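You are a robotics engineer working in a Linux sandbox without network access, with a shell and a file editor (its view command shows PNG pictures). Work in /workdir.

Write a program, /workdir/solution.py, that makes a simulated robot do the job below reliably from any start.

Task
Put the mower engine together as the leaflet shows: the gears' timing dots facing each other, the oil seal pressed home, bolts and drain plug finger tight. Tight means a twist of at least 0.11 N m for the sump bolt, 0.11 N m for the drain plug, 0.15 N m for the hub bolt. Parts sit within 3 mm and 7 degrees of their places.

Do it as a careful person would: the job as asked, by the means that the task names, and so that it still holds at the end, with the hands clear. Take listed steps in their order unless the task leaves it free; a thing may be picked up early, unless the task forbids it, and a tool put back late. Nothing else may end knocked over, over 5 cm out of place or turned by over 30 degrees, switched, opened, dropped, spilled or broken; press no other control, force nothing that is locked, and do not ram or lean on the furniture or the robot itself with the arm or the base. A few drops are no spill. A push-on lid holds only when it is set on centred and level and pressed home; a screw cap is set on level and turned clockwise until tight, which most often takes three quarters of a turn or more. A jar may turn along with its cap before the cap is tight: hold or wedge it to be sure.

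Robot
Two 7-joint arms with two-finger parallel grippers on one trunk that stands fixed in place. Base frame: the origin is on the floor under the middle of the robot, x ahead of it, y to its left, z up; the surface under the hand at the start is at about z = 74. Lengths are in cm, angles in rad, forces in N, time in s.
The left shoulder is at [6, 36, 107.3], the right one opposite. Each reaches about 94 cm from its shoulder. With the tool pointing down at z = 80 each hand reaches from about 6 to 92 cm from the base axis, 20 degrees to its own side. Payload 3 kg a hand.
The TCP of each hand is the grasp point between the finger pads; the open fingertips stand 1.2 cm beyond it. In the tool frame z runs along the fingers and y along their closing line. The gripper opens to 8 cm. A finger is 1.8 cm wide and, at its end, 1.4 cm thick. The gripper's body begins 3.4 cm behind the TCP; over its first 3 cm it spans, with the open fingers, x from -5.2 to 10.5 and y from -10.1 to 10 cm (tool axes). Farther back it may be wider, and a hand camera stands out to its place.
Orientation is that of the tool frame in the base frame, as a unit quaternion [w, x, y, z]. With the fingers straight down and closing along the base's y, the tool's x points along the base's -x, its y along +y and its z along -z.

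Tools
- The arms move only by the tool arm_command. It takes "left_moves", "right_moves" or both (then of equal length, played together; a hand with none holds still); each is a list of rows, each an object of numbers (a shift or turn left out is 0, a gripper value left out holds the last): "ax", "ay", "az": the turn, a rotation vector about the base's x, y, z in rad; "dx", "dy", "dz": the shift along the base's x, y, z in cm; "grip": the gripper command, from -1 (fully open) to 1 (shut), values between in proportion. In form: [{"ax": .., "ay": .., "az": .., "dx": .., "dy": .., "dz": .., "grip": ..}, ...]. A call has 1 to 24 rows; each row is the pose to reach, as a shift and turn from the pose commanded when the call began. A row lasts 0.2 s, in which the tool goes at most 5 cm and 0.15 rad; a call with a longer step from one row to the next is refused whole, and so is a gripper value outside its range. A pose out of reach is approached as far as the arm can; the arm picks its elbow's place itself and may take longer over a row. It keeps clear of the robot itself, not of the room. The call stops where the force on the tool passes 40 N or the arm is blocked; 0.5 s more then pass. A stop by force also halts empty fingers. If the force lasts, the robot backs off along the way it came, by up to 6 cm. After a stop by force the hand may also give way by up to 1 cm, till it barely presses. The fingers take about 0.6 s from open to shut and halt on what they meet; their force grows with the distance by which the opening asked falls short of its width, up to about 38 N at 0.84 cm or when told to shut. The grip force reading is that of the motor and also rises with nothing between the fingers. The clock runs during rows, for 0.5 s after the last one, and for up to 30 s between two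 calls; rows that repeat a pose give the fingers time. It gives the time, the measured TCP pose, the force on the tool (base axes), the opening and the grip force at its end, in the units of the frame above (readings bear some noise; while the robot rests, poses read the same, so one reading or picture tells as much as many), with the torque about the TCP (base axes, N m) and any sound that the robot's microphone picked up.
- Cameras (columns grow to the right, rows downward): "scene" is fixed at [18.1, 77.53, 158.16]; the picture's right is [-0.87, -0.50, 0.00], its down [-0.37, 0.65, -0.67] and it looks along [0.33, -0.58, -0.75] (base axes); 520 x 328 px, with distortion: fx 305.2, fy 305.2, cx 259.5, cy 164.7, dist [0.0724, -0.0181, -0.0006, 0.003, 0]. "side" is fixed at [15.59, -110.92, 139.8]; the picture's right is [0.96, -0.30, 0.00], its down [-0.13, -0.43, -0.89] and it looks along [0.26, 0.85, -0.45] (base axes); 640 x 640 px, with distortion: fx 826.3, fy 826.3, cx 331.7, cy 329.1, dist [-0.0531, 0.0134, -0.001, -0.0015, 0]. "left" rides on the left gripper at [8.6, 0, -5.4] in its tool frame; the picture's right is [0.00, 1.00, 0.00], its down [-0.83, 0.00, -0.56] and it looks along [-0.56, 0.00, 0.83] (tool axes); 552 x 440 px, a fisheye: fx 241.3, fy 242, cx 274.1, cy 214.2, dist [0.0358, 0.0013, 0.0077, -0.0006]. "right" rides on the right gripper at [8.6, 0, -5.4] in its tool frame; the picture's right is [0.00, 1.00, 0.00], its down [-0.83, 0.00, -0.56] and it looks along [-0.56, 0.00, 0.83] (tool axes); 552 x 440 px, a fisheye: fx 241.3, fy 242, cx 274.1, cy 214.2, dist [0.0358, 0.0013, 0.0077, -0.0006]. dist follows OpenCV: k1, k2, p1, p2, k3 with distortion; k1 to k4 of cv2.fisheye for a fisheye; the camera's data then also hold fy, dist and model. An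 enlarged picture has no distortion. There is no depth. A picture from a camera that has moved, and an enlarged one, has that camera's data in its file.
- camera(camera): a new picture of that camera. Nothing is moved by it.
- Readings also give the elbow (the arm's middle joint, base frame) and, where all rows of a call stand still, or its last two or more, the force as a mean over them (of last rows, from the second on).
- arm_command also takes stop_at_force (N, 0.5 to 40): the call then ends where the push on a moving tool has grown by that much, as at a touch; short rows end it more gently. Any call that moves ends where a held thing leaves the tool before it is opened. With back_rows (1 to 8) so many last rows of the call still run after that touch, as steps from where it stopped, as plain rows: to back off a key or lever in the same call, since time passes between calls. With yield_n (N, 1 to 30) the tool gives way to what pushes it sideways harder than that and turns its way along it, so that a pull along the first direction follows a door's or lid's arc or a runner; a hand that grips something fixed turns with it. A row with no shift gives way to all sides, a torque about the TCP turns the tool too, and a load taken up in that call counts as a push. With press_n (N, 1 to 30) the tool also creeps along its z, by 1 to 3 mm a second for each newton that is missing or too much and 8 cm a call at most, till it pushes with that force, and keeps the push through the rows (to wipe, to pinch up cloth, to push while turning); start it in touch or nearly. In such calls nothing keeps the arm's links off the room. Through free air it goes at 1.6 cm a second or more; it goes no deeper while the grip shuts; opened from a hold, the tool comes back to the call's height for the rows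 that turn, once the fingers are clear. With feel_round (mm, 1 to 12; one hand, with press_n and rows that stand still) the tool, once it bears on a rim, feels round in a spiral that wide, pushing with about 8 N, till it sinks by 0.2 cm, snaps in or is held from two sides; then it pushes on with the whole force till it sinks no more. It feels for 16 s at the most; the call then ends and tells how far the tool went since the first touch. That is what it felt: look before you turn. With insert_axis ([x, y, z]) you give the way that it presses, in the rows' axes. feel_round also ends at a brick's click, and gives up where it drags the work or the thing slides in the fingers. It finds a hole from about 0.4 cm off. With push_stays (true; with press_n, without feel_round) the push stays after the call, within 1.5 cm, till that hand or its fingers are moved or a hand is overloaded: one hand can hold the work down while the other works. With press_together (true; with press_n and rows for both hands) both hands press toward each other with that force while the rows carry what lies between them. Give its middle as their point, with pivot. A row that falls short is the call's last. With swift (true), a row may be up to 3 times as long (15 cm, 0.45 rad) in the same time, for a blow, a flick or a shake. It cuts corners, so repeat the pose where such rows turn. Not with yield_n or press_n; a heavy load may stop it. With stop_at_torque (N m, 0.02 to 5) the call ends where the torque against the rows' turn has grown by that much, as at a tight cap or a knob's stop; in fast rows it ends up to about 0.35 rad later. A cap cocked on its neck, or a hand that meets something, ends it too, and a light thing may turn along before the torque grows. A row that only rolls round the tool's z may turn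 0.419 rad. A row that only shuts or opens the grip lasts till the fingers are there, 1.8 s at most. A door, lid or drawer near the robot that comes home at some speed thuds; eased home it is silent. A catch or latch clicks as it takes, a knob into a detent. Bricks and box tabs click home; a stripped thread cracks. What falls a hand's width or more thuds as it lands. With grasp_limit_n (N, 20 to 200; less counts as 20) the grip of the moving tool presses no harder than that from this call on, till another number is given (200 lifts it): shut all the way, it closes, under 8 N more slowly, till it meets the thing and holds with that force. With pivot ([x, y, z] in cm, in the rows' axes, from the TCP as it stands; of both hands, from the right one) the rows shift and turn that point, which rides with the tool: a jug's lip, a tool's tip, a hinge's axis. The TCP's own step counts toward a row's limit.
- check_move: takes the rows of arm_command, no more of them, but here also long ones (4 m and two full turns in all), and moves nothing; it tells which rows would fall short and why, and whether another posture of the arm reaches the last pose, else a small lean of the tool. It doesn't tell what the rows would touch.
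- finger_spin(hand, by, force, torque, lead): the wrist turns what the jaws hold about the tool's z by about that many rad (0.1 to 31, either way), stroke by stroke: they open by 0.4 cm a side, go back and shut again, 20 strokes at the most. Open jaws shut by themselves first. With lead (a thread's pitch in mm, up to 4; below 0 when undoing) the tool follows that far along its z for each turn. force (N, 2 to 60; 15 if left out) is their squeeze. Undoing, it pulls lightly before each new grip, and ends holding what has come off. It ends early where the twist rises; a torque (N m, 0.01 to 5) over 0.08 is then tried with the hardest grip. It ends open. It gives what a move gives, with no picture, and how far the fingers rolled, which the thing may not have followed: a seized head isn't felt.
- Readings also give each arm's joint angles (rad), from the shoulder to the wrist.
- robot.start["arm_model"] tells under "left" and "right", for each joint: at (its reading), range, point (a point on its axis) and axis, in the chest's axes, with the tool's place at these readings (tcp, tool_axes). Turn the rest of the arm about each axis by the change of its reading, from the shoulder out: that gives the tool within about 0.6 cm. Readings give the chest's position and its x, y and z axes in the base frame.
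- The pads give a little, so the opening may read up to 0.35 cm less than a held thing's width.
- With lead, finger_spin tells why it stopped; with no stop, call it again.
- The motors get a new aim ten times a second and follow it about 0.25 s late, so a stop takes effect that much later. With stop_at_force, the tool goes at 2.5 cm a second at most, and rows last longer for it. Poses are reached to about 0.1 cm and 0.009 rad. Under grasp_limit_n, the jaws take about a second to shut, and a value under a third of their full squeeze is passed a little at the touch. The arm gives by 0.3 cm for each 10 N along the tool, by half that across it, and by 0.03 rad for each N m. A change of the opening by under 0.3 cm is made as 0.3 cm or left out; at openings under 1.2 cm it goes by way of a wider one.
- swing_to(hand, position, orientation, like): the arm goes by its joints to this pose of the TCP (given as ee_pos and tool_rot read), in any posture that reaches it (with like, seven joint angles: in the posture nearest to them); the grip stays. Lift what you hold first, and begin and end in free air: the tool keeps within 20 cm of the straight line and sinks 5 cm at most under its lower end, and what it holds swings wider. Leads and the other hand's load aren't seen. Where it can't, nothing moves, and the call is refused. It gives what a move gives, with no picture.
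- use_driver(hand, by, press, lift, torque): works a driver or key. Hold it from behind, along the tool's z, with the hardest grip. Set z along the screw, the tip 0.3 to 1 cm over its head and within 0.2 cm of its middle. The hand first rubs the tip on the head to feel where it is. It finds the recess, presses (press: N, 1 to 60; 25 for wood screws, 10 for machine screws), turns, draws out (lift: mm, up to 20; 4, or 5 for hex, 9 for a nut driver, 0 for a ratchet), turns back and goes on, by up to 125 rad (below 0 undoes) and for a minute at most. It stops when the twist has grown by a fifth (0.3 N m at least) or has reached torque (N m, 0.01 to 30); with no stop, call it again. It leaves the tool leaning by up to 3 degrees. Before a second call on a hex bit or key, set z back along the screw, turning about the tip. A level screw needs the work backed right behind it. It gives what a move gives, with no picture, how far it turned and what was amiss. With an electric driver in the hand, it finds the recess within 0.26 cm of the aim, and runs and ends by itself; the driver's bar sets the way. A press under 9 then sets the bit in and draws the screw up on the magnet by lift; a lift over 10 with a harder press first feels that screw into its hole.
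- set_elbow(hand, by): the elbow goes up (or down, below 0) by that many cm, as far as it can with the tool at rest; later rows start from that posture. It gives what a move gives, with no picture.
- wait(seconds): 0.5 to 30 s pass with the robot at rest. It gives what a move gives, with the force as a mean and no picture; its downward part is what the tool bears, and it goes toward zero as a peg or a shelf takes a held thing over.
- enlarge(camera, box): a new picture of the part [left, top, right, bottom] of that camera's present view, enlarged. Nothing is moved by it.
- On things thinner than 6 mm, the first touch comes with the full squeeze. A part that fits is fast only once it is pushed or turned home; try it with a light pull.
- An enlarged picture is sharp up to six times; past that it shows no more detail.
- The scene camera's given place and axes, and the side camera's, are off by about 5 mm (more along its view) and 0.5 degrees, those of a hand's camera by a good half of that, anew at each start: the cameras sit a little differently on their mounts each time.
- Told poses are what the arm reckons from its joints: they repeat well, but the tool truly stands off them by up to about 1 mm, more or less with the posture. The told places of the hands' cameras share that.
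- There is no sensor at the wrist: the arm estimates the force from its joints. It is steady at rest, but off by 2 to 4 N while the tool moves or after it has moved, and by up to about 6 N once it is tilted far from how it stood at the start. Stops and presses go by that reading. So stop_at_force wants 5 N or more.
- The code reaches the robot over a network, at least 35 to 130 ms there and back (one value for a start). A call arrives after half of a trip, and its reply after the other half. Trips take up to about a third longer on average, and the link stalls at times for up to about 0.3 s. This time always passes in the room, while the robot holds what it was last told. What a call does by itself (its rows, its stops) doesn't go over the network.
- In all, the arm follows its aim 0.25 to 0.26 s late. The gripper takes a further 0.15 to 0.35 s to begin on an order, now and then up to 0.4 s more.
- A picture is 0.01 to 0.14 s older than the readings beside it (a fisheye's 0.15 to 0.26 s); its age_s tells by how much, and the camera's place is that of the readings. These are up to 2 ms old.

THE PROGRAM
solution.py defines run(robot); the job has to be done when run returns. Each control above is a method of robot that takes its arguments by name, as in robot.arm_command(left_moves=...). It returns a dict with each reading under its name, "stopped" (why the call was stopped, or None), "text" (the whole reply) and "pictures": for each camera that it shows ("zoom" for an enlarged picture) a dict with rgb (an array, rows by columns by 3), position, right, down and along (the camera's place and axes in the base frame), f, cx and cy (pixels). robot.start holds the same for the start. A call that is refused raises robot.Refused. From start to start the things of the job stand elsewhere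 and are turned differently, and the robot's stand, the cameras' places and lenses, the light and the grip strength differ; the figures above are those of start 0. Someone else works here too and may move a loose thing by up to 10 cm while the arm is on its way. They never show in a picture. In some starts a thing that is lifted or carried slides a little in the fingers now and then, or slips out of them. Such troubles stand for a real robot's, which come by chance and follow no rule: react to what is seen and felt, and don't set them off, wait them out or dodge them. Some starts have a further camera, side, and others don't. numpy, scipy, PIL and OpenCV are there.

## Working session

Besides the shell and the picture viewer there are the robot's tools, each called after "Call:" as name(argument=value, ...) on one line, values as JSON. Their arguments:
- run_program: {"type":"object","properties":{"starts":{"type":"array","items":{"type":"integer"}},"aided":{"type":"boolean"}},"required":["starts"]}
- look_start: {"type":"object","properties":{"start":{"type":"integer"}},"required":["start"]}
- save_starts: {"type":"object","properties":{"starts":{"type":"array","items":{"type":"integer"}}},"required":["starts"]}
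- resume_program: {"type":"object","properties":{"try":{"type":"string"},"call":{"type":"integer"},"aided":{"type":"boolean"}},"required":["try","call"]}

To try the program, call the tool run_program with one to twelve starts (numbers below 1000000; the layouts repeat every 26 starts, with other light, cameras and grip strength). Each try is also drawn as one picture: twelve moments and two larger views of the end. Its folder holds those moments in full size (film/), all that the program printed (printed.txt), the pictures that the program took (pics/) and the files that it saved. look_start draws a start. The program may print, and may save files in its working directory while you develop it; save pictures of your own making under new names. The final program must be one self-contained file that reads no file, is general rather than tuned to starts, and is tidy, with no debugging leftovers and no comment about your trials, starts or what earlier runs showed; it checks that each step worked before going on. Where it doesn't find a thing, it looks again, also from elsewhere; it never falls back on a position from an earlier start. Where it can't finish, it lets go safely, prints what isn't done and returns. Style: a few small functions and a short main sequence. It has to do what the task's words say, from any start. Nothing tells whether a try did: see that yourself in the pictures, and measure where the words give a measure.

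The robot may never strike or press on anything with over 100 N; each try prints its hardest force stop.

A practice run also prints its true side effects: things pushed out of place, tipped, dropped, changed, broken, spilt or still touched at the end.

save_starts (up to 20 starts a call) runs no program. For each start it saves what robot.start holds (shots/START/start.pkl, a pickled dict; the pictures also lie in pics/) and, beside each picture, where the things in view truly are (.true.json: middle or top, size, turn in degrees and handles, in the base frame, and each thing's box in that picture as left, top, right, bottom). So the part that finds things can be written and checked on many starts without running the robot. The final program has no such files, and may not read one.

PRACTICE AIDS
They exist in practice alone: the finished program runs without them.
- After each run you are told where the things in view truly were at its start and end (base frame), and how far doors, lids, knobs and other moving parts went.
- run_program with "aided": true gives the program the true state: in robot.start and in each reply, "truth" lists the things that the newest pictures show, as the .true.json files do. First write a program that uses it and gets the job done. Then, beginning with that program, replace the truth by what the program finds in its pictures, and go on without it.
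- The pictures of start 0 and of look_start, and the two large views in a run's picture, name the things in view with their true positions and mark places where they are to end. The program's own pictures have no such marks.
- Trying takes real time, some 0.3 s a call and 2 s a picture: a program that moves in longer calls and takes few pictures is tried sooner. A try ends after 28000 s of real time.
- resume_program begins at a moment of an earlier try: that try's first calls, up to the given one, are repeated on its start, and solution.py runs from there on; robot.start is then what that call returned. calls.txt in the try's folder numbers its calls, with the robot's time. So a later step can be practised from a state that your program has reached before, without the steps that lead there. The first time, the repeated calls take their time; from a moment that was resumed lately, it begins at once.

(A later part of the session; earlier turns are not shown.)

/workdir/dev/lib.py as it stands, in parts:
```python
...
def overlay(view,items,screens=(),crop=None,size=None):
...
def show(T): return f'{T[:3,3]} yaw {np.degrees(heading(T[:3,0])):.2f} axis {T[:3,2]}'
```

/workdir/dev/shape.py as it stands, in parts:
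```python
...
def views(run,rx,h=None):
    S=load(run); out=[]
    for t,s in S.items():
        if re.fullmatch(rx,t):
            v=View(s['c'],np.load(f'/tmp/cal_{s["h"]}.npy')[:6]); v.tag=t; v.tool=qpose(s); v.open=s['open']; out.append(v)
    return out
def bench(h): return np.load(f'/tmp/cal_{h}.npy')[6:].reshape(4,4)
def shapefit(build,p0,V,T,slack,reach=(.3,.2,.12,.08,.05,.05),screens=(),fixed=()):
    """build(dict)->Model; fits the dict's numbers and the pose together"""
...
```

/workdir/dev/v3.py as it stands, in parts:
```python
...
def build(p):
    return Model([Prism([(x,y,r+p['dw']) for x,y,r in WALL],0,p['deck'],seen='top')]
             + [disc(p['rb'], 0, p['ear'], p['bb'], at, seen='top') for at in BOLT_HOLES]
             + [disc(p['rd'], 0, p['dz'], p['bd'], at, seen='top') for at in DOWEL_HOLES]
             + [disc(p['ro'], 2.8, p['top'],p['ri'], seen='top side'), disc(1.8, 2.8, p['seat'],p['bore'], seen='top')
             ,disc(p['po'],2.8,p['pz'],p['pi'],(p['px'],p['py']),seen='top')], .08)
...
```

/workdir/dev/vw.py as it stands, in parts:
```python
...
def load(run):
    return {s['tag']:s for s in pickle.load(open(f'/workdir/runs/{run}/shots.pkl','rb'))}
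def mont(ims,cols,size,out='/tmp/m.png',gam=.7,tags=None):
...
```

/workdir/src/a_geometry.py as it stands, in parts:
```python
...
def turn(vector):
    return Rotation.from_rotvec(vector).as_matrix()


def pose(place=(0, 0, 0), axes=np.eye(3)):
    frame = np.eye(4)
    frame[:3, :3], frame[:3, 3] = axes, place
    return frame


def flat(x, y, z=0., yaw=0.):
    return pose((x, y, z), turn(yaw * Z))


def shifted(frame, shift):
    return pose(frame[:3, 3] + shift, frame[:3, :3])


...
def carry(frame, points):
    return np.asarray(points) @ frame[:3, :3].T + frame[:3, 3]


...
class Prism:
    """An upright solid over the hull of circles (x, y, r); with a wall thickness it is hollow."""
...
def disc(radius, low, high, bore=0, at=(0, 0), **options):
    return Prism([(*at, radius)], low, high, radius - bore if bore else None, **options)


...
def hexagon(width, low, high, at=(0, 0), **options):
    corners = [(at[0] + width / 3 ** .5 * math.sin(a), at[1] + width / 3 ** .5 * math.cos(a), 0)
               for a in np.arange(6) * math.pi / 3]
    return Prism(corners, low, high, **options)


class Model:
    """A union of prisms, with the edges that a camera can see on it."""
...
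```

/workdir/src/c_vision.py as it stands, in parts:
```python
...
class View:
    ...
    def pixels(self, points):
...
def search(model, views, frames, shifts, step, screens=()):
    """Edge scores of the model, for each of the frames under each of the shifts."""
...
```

View /tmp/m.png

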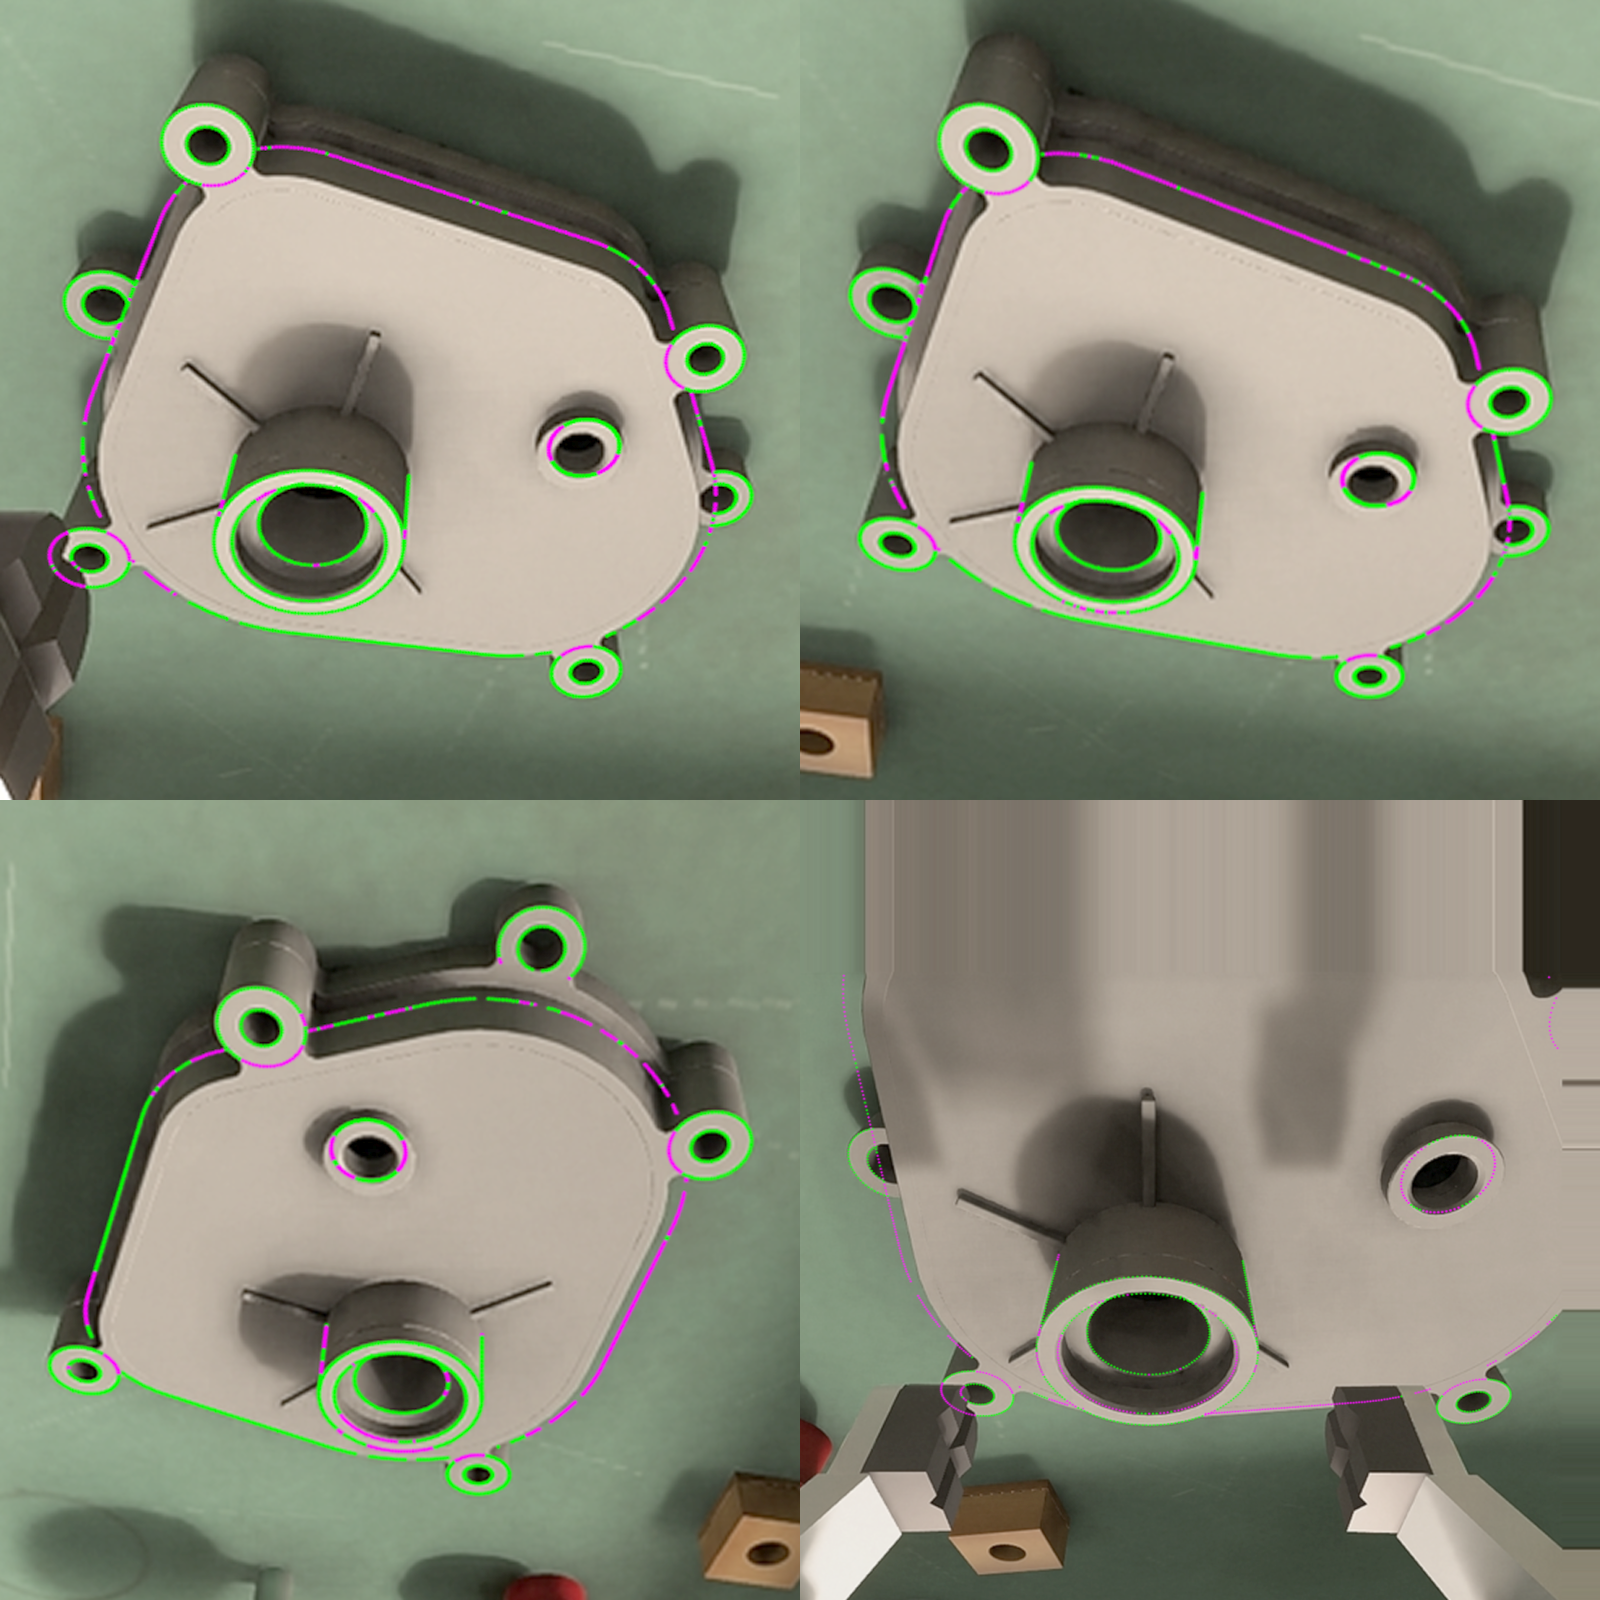

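```bash
cd /workdir/dev; cat > v4.py <<'E'
from shape import *
out=[]
def grid(r,s): return np.array([(x,y,0) for x in np.arange(-r,r+.01,s) for y in np.arange(-r,r+.01,s)])
def go(name,build,p,V,F,slack,r=1.,fixed=(),n=2,reach=(.25,.2,.12,.08,.05,.05),screens=()):
    g=grid(r,.1); sc=search(build(p),V,F,g,.1,screens); i,j=np.unravel_index(sc.argmax(),sc.shape); T=shifted(F[i],g[j]); print(name,round(sc.max(),2),end=' ')
    p,T=shapefit(build,p,V,T,slack,reach=reach,fixed=fixed,screens=screens)
    out.extend(overlay(v,[(build(p),T)],crop=1.2,screens=screens) for v in V[-n:])
    return p,T
XY=[1,1,0,0,0,0]; ZL=73.92; ZR=74.0
if __name__=='__main__':
  def cover(p):
    return Model([Prism([(x,y,r+p['dw']) for x,y,r in WALL],0,p['deck'],seen='top'),Prism(WALL,0,p['dz'],seen='top')]
             + [disc(.985, 0, p['deck'], p['bb'], at, seen='top') for at in BOLT_HOLES]
             + [disc(.985, 0, p['dz'], p['bd'], at, seen='top') for at in DOWEL_HOLES]
             + [disc(p['ro'], 2.8, p['top'],p['ri'], seen='top side'), disc(1.9, 2.8, p['seat'],p['bore'], seen='top')
             ,disc(p['po'],2.8,p['pz'],p['pi'],(p['px'],p['py']),seen='top')], .08)
  go('cover',cover,dict(dw=-.4,deck=3,bb=.45,dz=1.05,bd=.54,ro=2.18,top=5.28,ri=1.72,seat=4.6,bore=1.27,po=1.1,pz=3.6,pi=.68,px=-3.05,py=5.85),views('005_start0',r'cover\d_0')+views('010_start0','cover_pre_0'),[flat(47.37,42.68,ZL,rad(-10.28))],[1,1,0,0,0,.1],.1)
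  go('hub',lambda p:Model([disc(p['r'],0,2.6,seen='bottom side'),disc(p['R'],p['z0'],p['z1'],seen='top bottom side'),disc(p['R2'],3,p['h'],p['b'],seen='top')],.08),dict(r=1.63,R=2.6,z0=2.45,z1=3.1,R2=2.5,h=3.2,b=.64),views('005_start0',r'hub\d_0'),[flat(55.9,26.7,ZL)],XY)
  go('pulley',lambda p:Model([disc(p['R'],0,p['z0'],seen='top bottom'),disc(1.6,0,1.8,1.2,seen=''),disc(p['R'],p['z1'],p['h'],p['b'],seen='top bottom')],.08),dict(R=2.4,z0=.15,z1=1.65,h=1.8,b=1.125),views('005_start0',r'pulley\d_0'),[flat(73.2,25,ZL)],XY)
  go('seal',lambda p:Model([disc(p['R'],0,p['h'],p['b'])],.08),dict(R=1.7,h=.9,b=1.27),views('010_start0',r'seal\d_0'),[flat(70.3,-2.4,ZR)],XY)
  def gasket(p):
    return Model([Prism([(x,y,r+p['dw']) for x,y,r in WALL],0,.2,p['w'],seen='top')]+[disc(p['rb'],0,.2,p['bb'],at,seen='top') for at in BOLT_HOLES]+[disc(p['rd'],0,.2,p['bd'],at,seen='top') for at in DOWEL_HOLES],.1)
  go('gasket',gasket,dict(dw=0,w=.78,rb=.985,bb=.47,rd=.985,bd=.55),views('010_start0',r'gask[02]_0|racks._0|leaf2_0'),[flat(62.7,-26.2,75.2)],[1,1,1,0,0,.05],n=4)
  def plug(p): return Model([disc(p['R'],0,p['f'],seen='top bottom'),hexagon(p['w'],0,p['h'],seen='top')],.08)
  for z in (77.,77.5,78,78.5):
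    V=views('010_start0',r'plug[02]_0|racks2_0|gask2_0'); g=grid(2.5,.1); F=[flat(49.5,-35.5,z,rad(a)) for a in range(0,60,10)]
    sc=search(plug(dict(R=1.15,f=.2,w=1.7,h=1.1)),V,F,g,.1); i,j=np.unravel_index(sc.argmax(),sc.shape); print(z,sc.max(),show(shifted(F[i],g[j])))
  mont(out,4,480)
E
python3 v4.py
```

```text
cover 0.83 {'dw': -0.398, 'deck': 2.956, 'bb': 0.453, 'dz': 1.06, 'bd': 0.537, 'ro': 2.178, 'top': 5.279, 'ri': 1.767, 'seat': 4.647, 'bore': 1.27, 'po': 1.077, 'pz': 3.461, 'pi': 0.648, 'px': -2.98, 'py': 5.79} weak: [] [47.368 42.682 73.92 ] yaw -10.28 axis [0. 0. 1.]
hub 0.98 {'r': 1.592, 'R': 2.599, 'z0': 2.451, 'z1': 3.116, 'R2': 2.516, 'h': 3.192, 'b': 0.623} weak: [] [55.812 26.686 73.92 ] yaw 0.00 axis [0. 0. 1.]
pulley 0.94 {'R': 2.399, 'z0': 0.002, 'z1': 1.885, 'h': 1.704, 'b': 1.097} weak: [] [73.196 24.999 73.92 ] yaw 0.00 axis [0. 0. 1.]
seal 0.97 {'R': 1.69, 'h': 0.952, 'b': 1.269} weak: [] [70.287 -2.47  74.   ] yaw 0.00 axis [0. 0. 1.]
gasket 0.88 {'dw': 0.056, 'w': 0.9, 'rb': 1.03, 'bb': 0.419, 'rd': 1.033, 'bd': 0.483} weak: [] [ 62.649 -26.234  75.12 ] yaw -0.10 axis [0. 0. 1.]
77.0 0.38201377848436674 [ 47.  -35.8  77. ] yaw 40.00 axis [0. 0. 1.]
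77.5 0.40261791202967673 [ 47.  -35.7  77.5] yaw 20.00 axis [0. 0. 1.]
78 0.6223372549019608 [ 47.  -35.5  78. ] yaw 10.00 axis [0. 0. 1.]
78.5 0.8831393519974835 [ 47.  -34.8  78.5] yaw 0.00 axis [0. 0. 1.]
```

View /tmp/m.png

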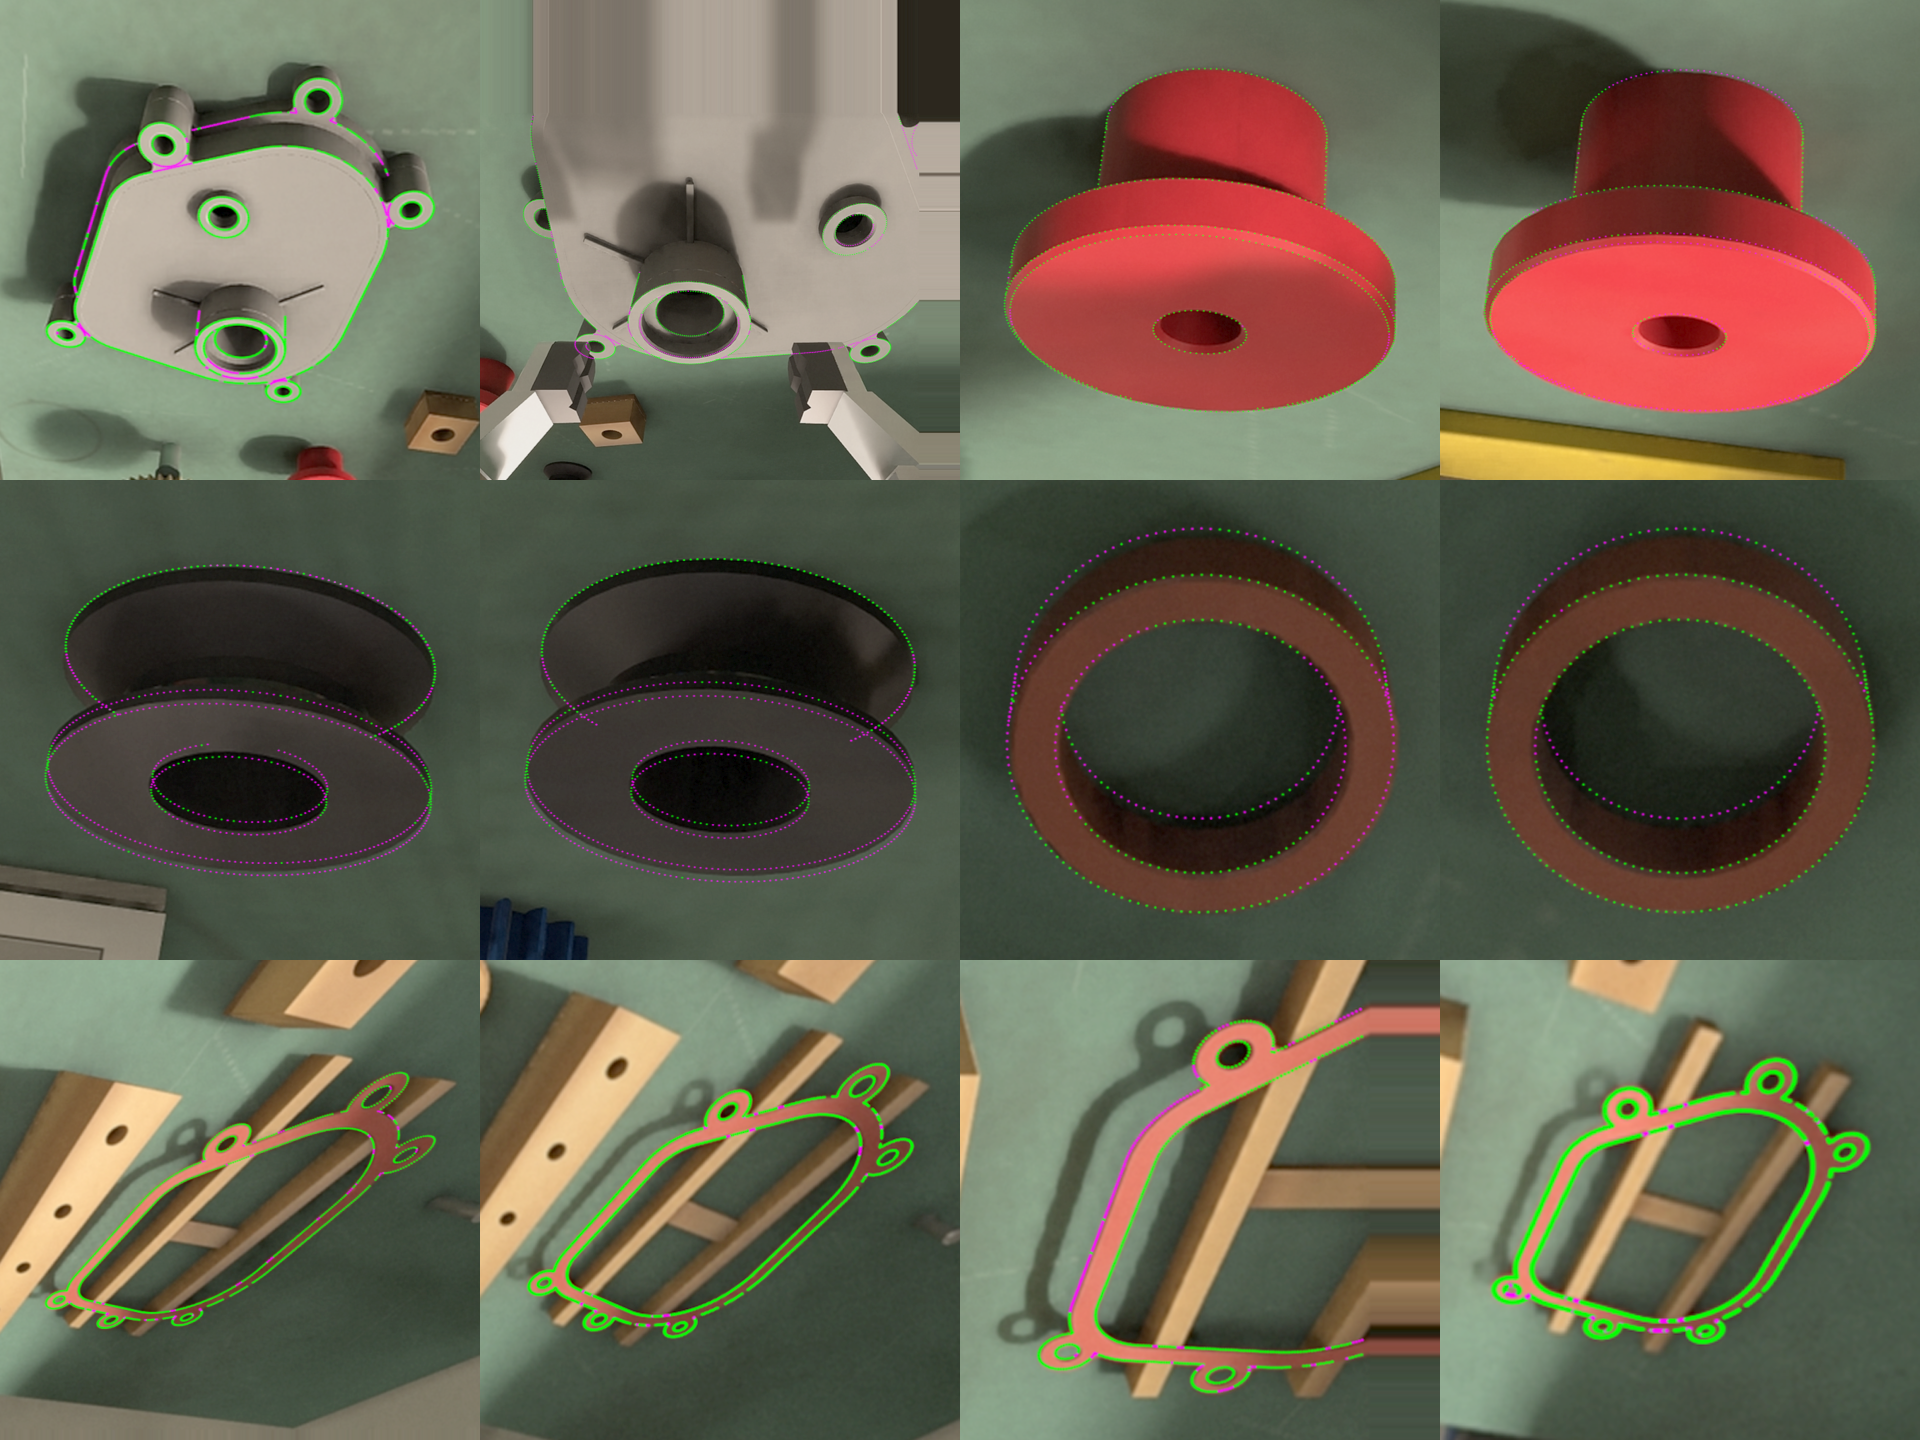

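```bash
cd /workdir/dev; cat >> shape.py <<'E'
def ortho(v,B,x0,x1,y0,y1,z,k=16,lines=5):
    xs=np.arange(x1,x0,-1/k); ys=np.arange(y1,y0,-1/k)
    P=np.stack([*np.meshgrid(xs,ys,indexing='ij'),np.full((len(xs),len(ys)),z)],-1)
    im=cv2.remap(v.rgb,v.pixels(carry(B,P)).astype('f4'),None,cv2.INTER_CUBIC)
    if lines:
        for x in range(int(np.ceil(x0/lines))*lines,int(x1),lines): r=int((x1-x)*k); im[r,::3]=255; cv2.putText(im,str(x),(2,r-2),0,.45,(255,255,0),1)
        for y in range(int(np.ceil(y0/lines))*lines,int(y1),lines): c=int((y1-y)*k); im[::3,c]=255; cv2.putText(im,str(y),(c+2,12),0,.45,(255,255,0),1)
    return im
E
cat > v5.py <<'E'
from shape import *
B=bench('right')
V=views('010_start0',r'(racks2|gask2|leaf2|plug0)_full')
mont([ortho(v,B,-22,22,-48,-8,z,14) for z in (0,4.5) for v in V],4,490,gam=.8)
E
python3 v5.py
```

```text
(no output)
```

View /tmp/m.png

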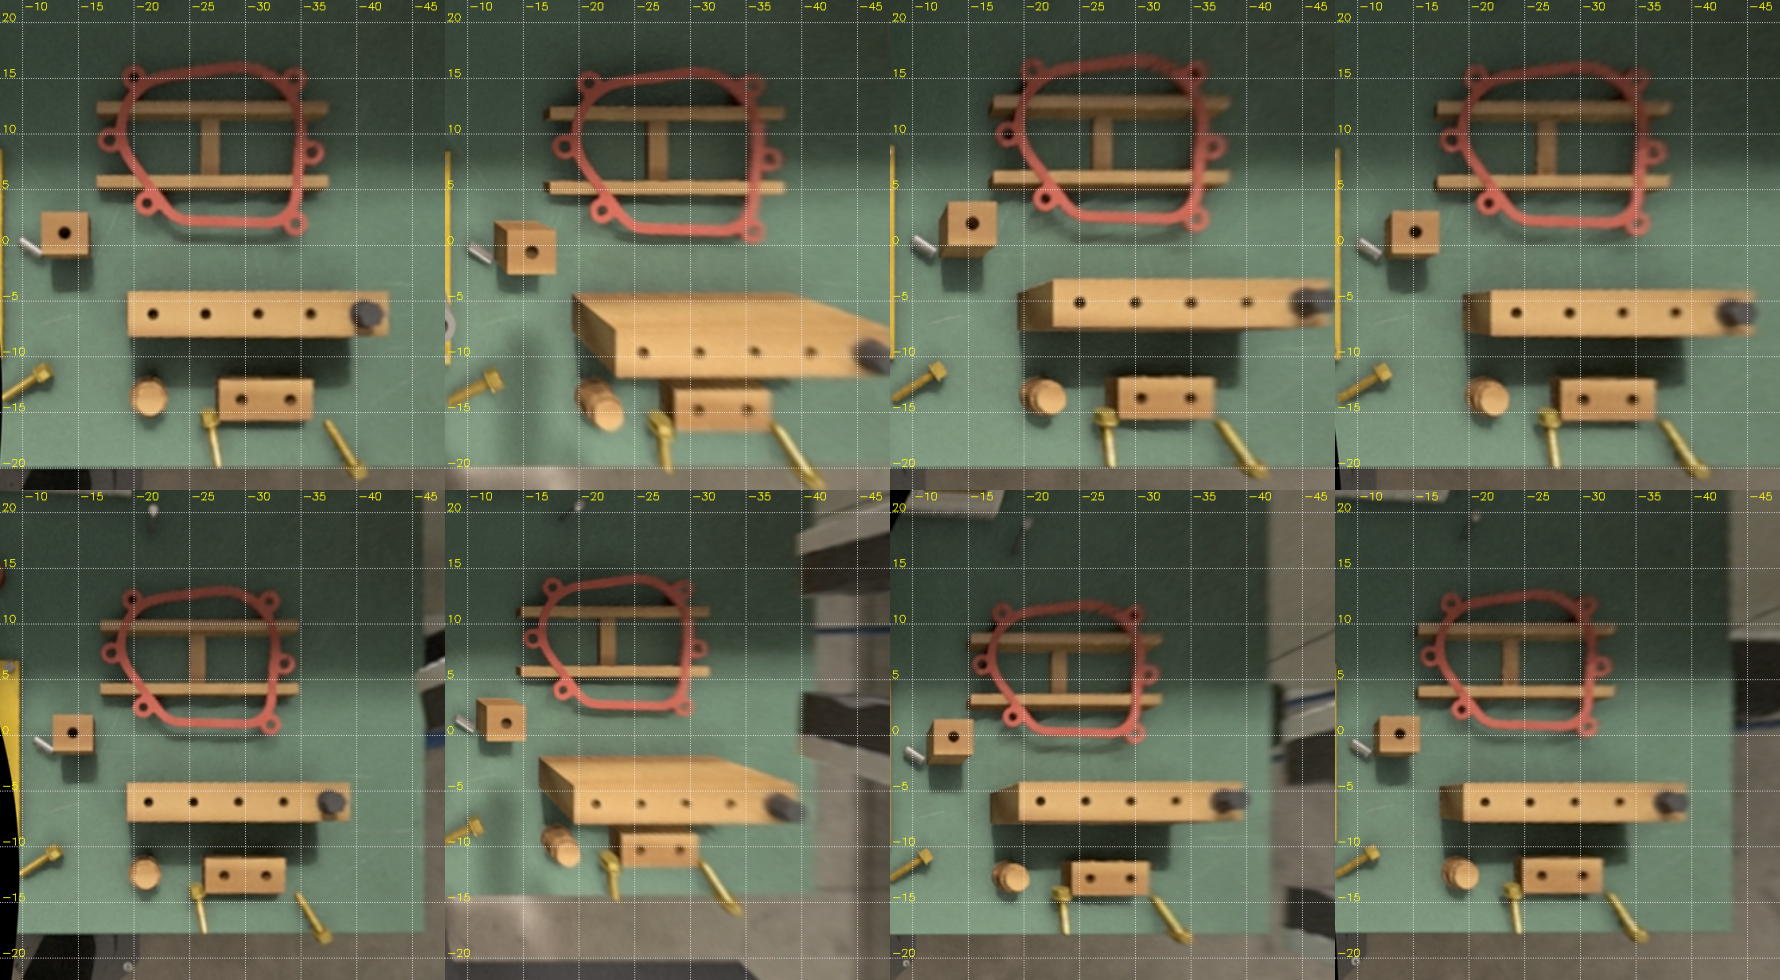

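```bash
cd /workdir/dev; cat > v6.py <<'E'
from v4 import *
B=bench('right'); BL=bench('left')
V=views('010_start0',r'(racks.|gask[02]|leaf2|plug.)_0')
def racks(p):
    bx=lambda n:box(p[n+'x0'],p[n+'x1'],p[n+'y0'],p[n+'y1'],0,p[n+'z'],seen='top')
    return Model([bx(n) for n in 'abcde']+[disc(1,0,p['az'],p['hr'],(p['hx'],p['hy']-4*i),seen='top') for i in range(0)],.15)
p={}
for n,v in dict(a=(-7.8,-4.4,-38.8,-19.4,4.6),b=(-15.3,-11.8,-35,-27.3,1.6),c=(-1,2.8,-16,-12,2.6),d=(4.8,5.8,-36.5,-16.7,1.2),e=(11.2,12.2,-36.5,-16.7,1.2)).items():
    p.update({n+k:x for k,x in zip(('x0','x1','y0','y1','z'),v)})
p,T=shapefit(racks,p,V,B,[0]*6,reach=(.6,.5,.4,.3,.2,.1))
out.extend(overlay(v,[(racks(p),T)]) for v in (V[4],V[7]))
def plug(p): return Model([disc(p['R'],0,p['f'],seen='top bottom'),hexagon(p['w'],0,p['h'],seen='top')],.08)
go('plug',plug,dict(R=1.15,f=.2,w=1.7,h=1.1),views('010_start0',r'plug[02]_0|racks2_0|gask2_0'),[flat(47,-34.8,z,rad(a)) for a in range(-20,40,10) for z in (78.5,78.6,78.7)],[1,1,1,0,0,.2],n=4)
def bolt(p): return Model([disc(p['r'],p['c'],p['L'],seen='side'),disc(p['t'],p['z0'],1,seen='bottom'),disc(p['R'],p['L'],p['f'],seen='top bottom'),disc(p['w'],p['L'],p['h'],seen='top side')],.08)
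def lying(x,y,z,a,L): 
    R=turn(a*Z)@turn(rad(83)*Y); return pose(np.array([x,y,z])-R[:,2]*L/2,R)
go('bolt',bolt,dict(r=.39,c=.2,L=4.2,t=.25,z0=0,R=.85,f=4.35,w=.7,h=5.2),views('010_start0',r'bolt._0'),[lying(40.7,-7.6,74.65,rad(a),5.2) for a in range(0,360,5)],[1,1,.3,.1,.1,.1],n=3,fixed=['z0'])
go('hubbolt',bolt,dict(r=.49,c=.2,L=2.4,t=.35,z0=0,R=1.1,f=2.6,w=.9,h=3.6),views('005_start0',r'case[03456]_0'),[lying(48.3,13.3,75.3,rad(a),3.6) for a in range(0,360,5)],[1,1,.3,.1,.1,.1],n=3,r=1.5,fixed=['z0'],screens=[(CASE,BL)])
mont(out,4,480)
E
python3 v6.py
```

```text
{'ax0': -7.655, 'ax1': -4.215, 'ay0': -38.23, 'ay1': -19.422, 'az': 4.735, 'bx0': -15.194, 'bx1': -11.691, 'by0': -35.364, 'by1': -27.323, 'bz': 1.335, 'cx0': -1.161, 'cx1': 2.266, 'cy0': -16.188, 'cy1': -12.4, 'cz': 2.975, 'dx0': 4.824, 'dx1': 5.898, 'dy0': -36.82, 'dy1': -16.78, 'dz': 1.161, 'ex0': 11.141, 'ex1': 12.226, 'ey0': -36.723, 'ey1': -16.768, 'ez': 1.211} weak: ['ay0', 'by0', 'dy0', 'ey0'] [52.995  2.777 74.011] yaw -0.17 axis [0. 0. 1.]
plug 0.9 {'R': 1.137, 'f': 0.022, 'w': 1.678, 'h': 0.947} weak: ['f'] [ 46.972 -34.604  78.774] yaw 0.02 axis [0. 0. 1.]
bolt 0.95 {'r': 0.387, 'c': 0.2, 'L': 4.214, 't': 0.247, 'z0': 0.0, 'R': 0.833, 'f': 4.214, 'w': 0.709, 'h': 5.153} weak: ['c'] [39.253 -5.468 74.451] yaw -39.70 axis [ 0.547 -0.829  0.111]
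hubbolt 0.76 {'r': 0.456, 'c': 0.2, 'L': 2.61, 't': 0.42, 'z0': 0.0, 'R': 1.099, 'f': 2.792, 'w': 0.862, 'h': 3.717} weak: ['c', 'L', 't', 'f', 'h'] [49.921 12.305 75.113] yaw 146.71 axis [-0.944  0.285  0.167]
```

View /tmp/m.png

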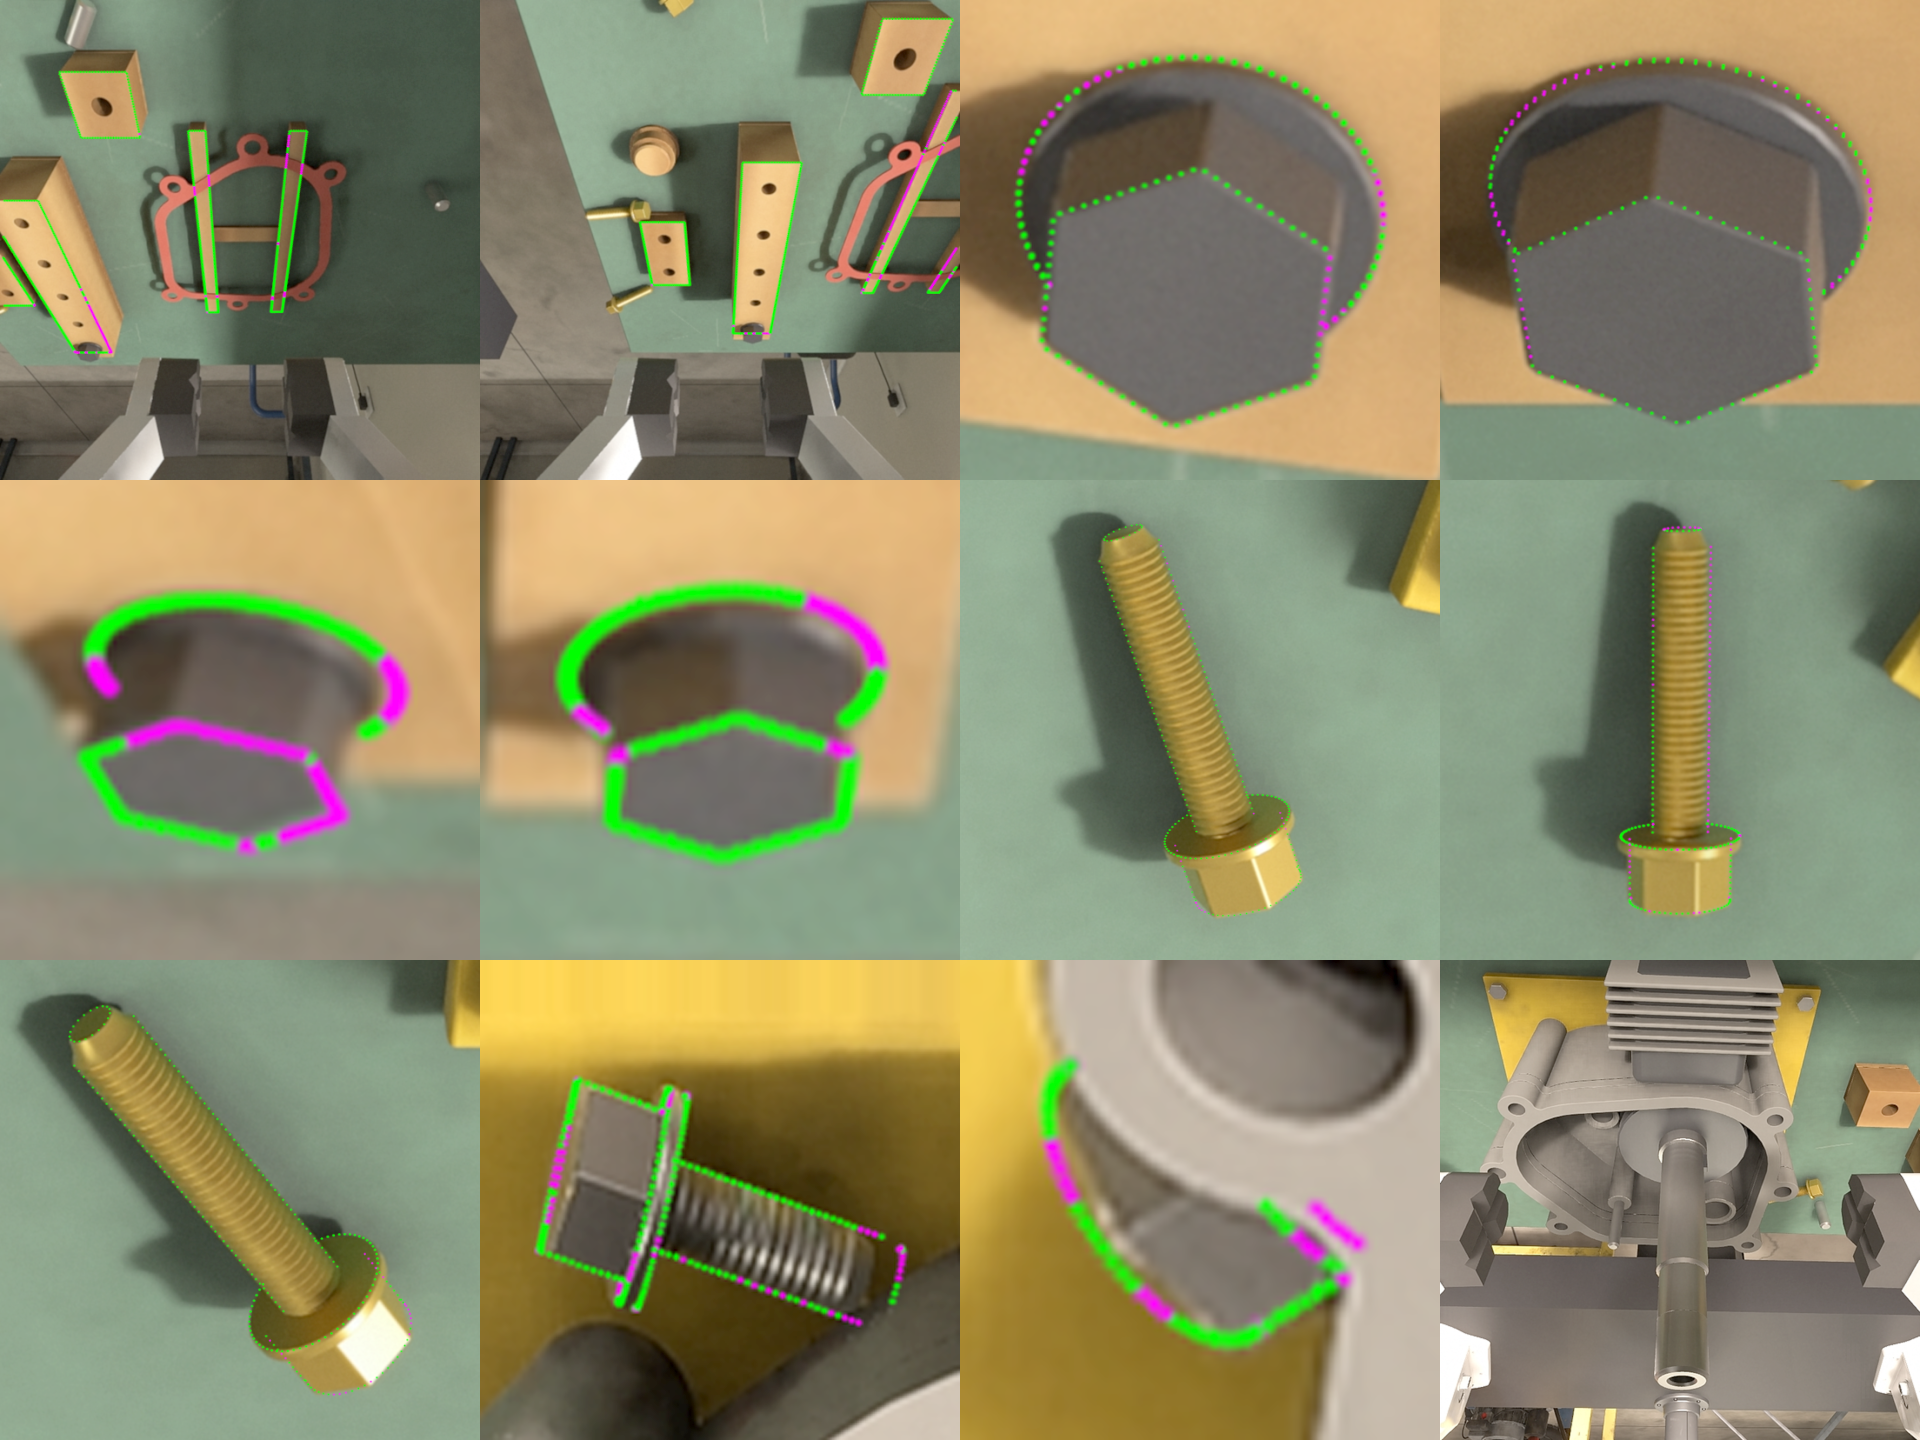

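```bash
cd /workdir/dev; cat > v7.py <<'E'
from shape import *
ims=[]
for n,h in ((2,'right'),(9,'right'),(10,'left'),(3,'left'),(4,'right'),(4,'left')):
    s=pickle.load(open(f'../shots/{n}/start.pkl','rb')); im=cv2.resize(s['pictures'][h]['rgb'],None,fx=1,fy=1)
    ims.append(im)
mont(ims,3,662,gam=.8)
E
python3 v7.py
```

```text
(no output)
```

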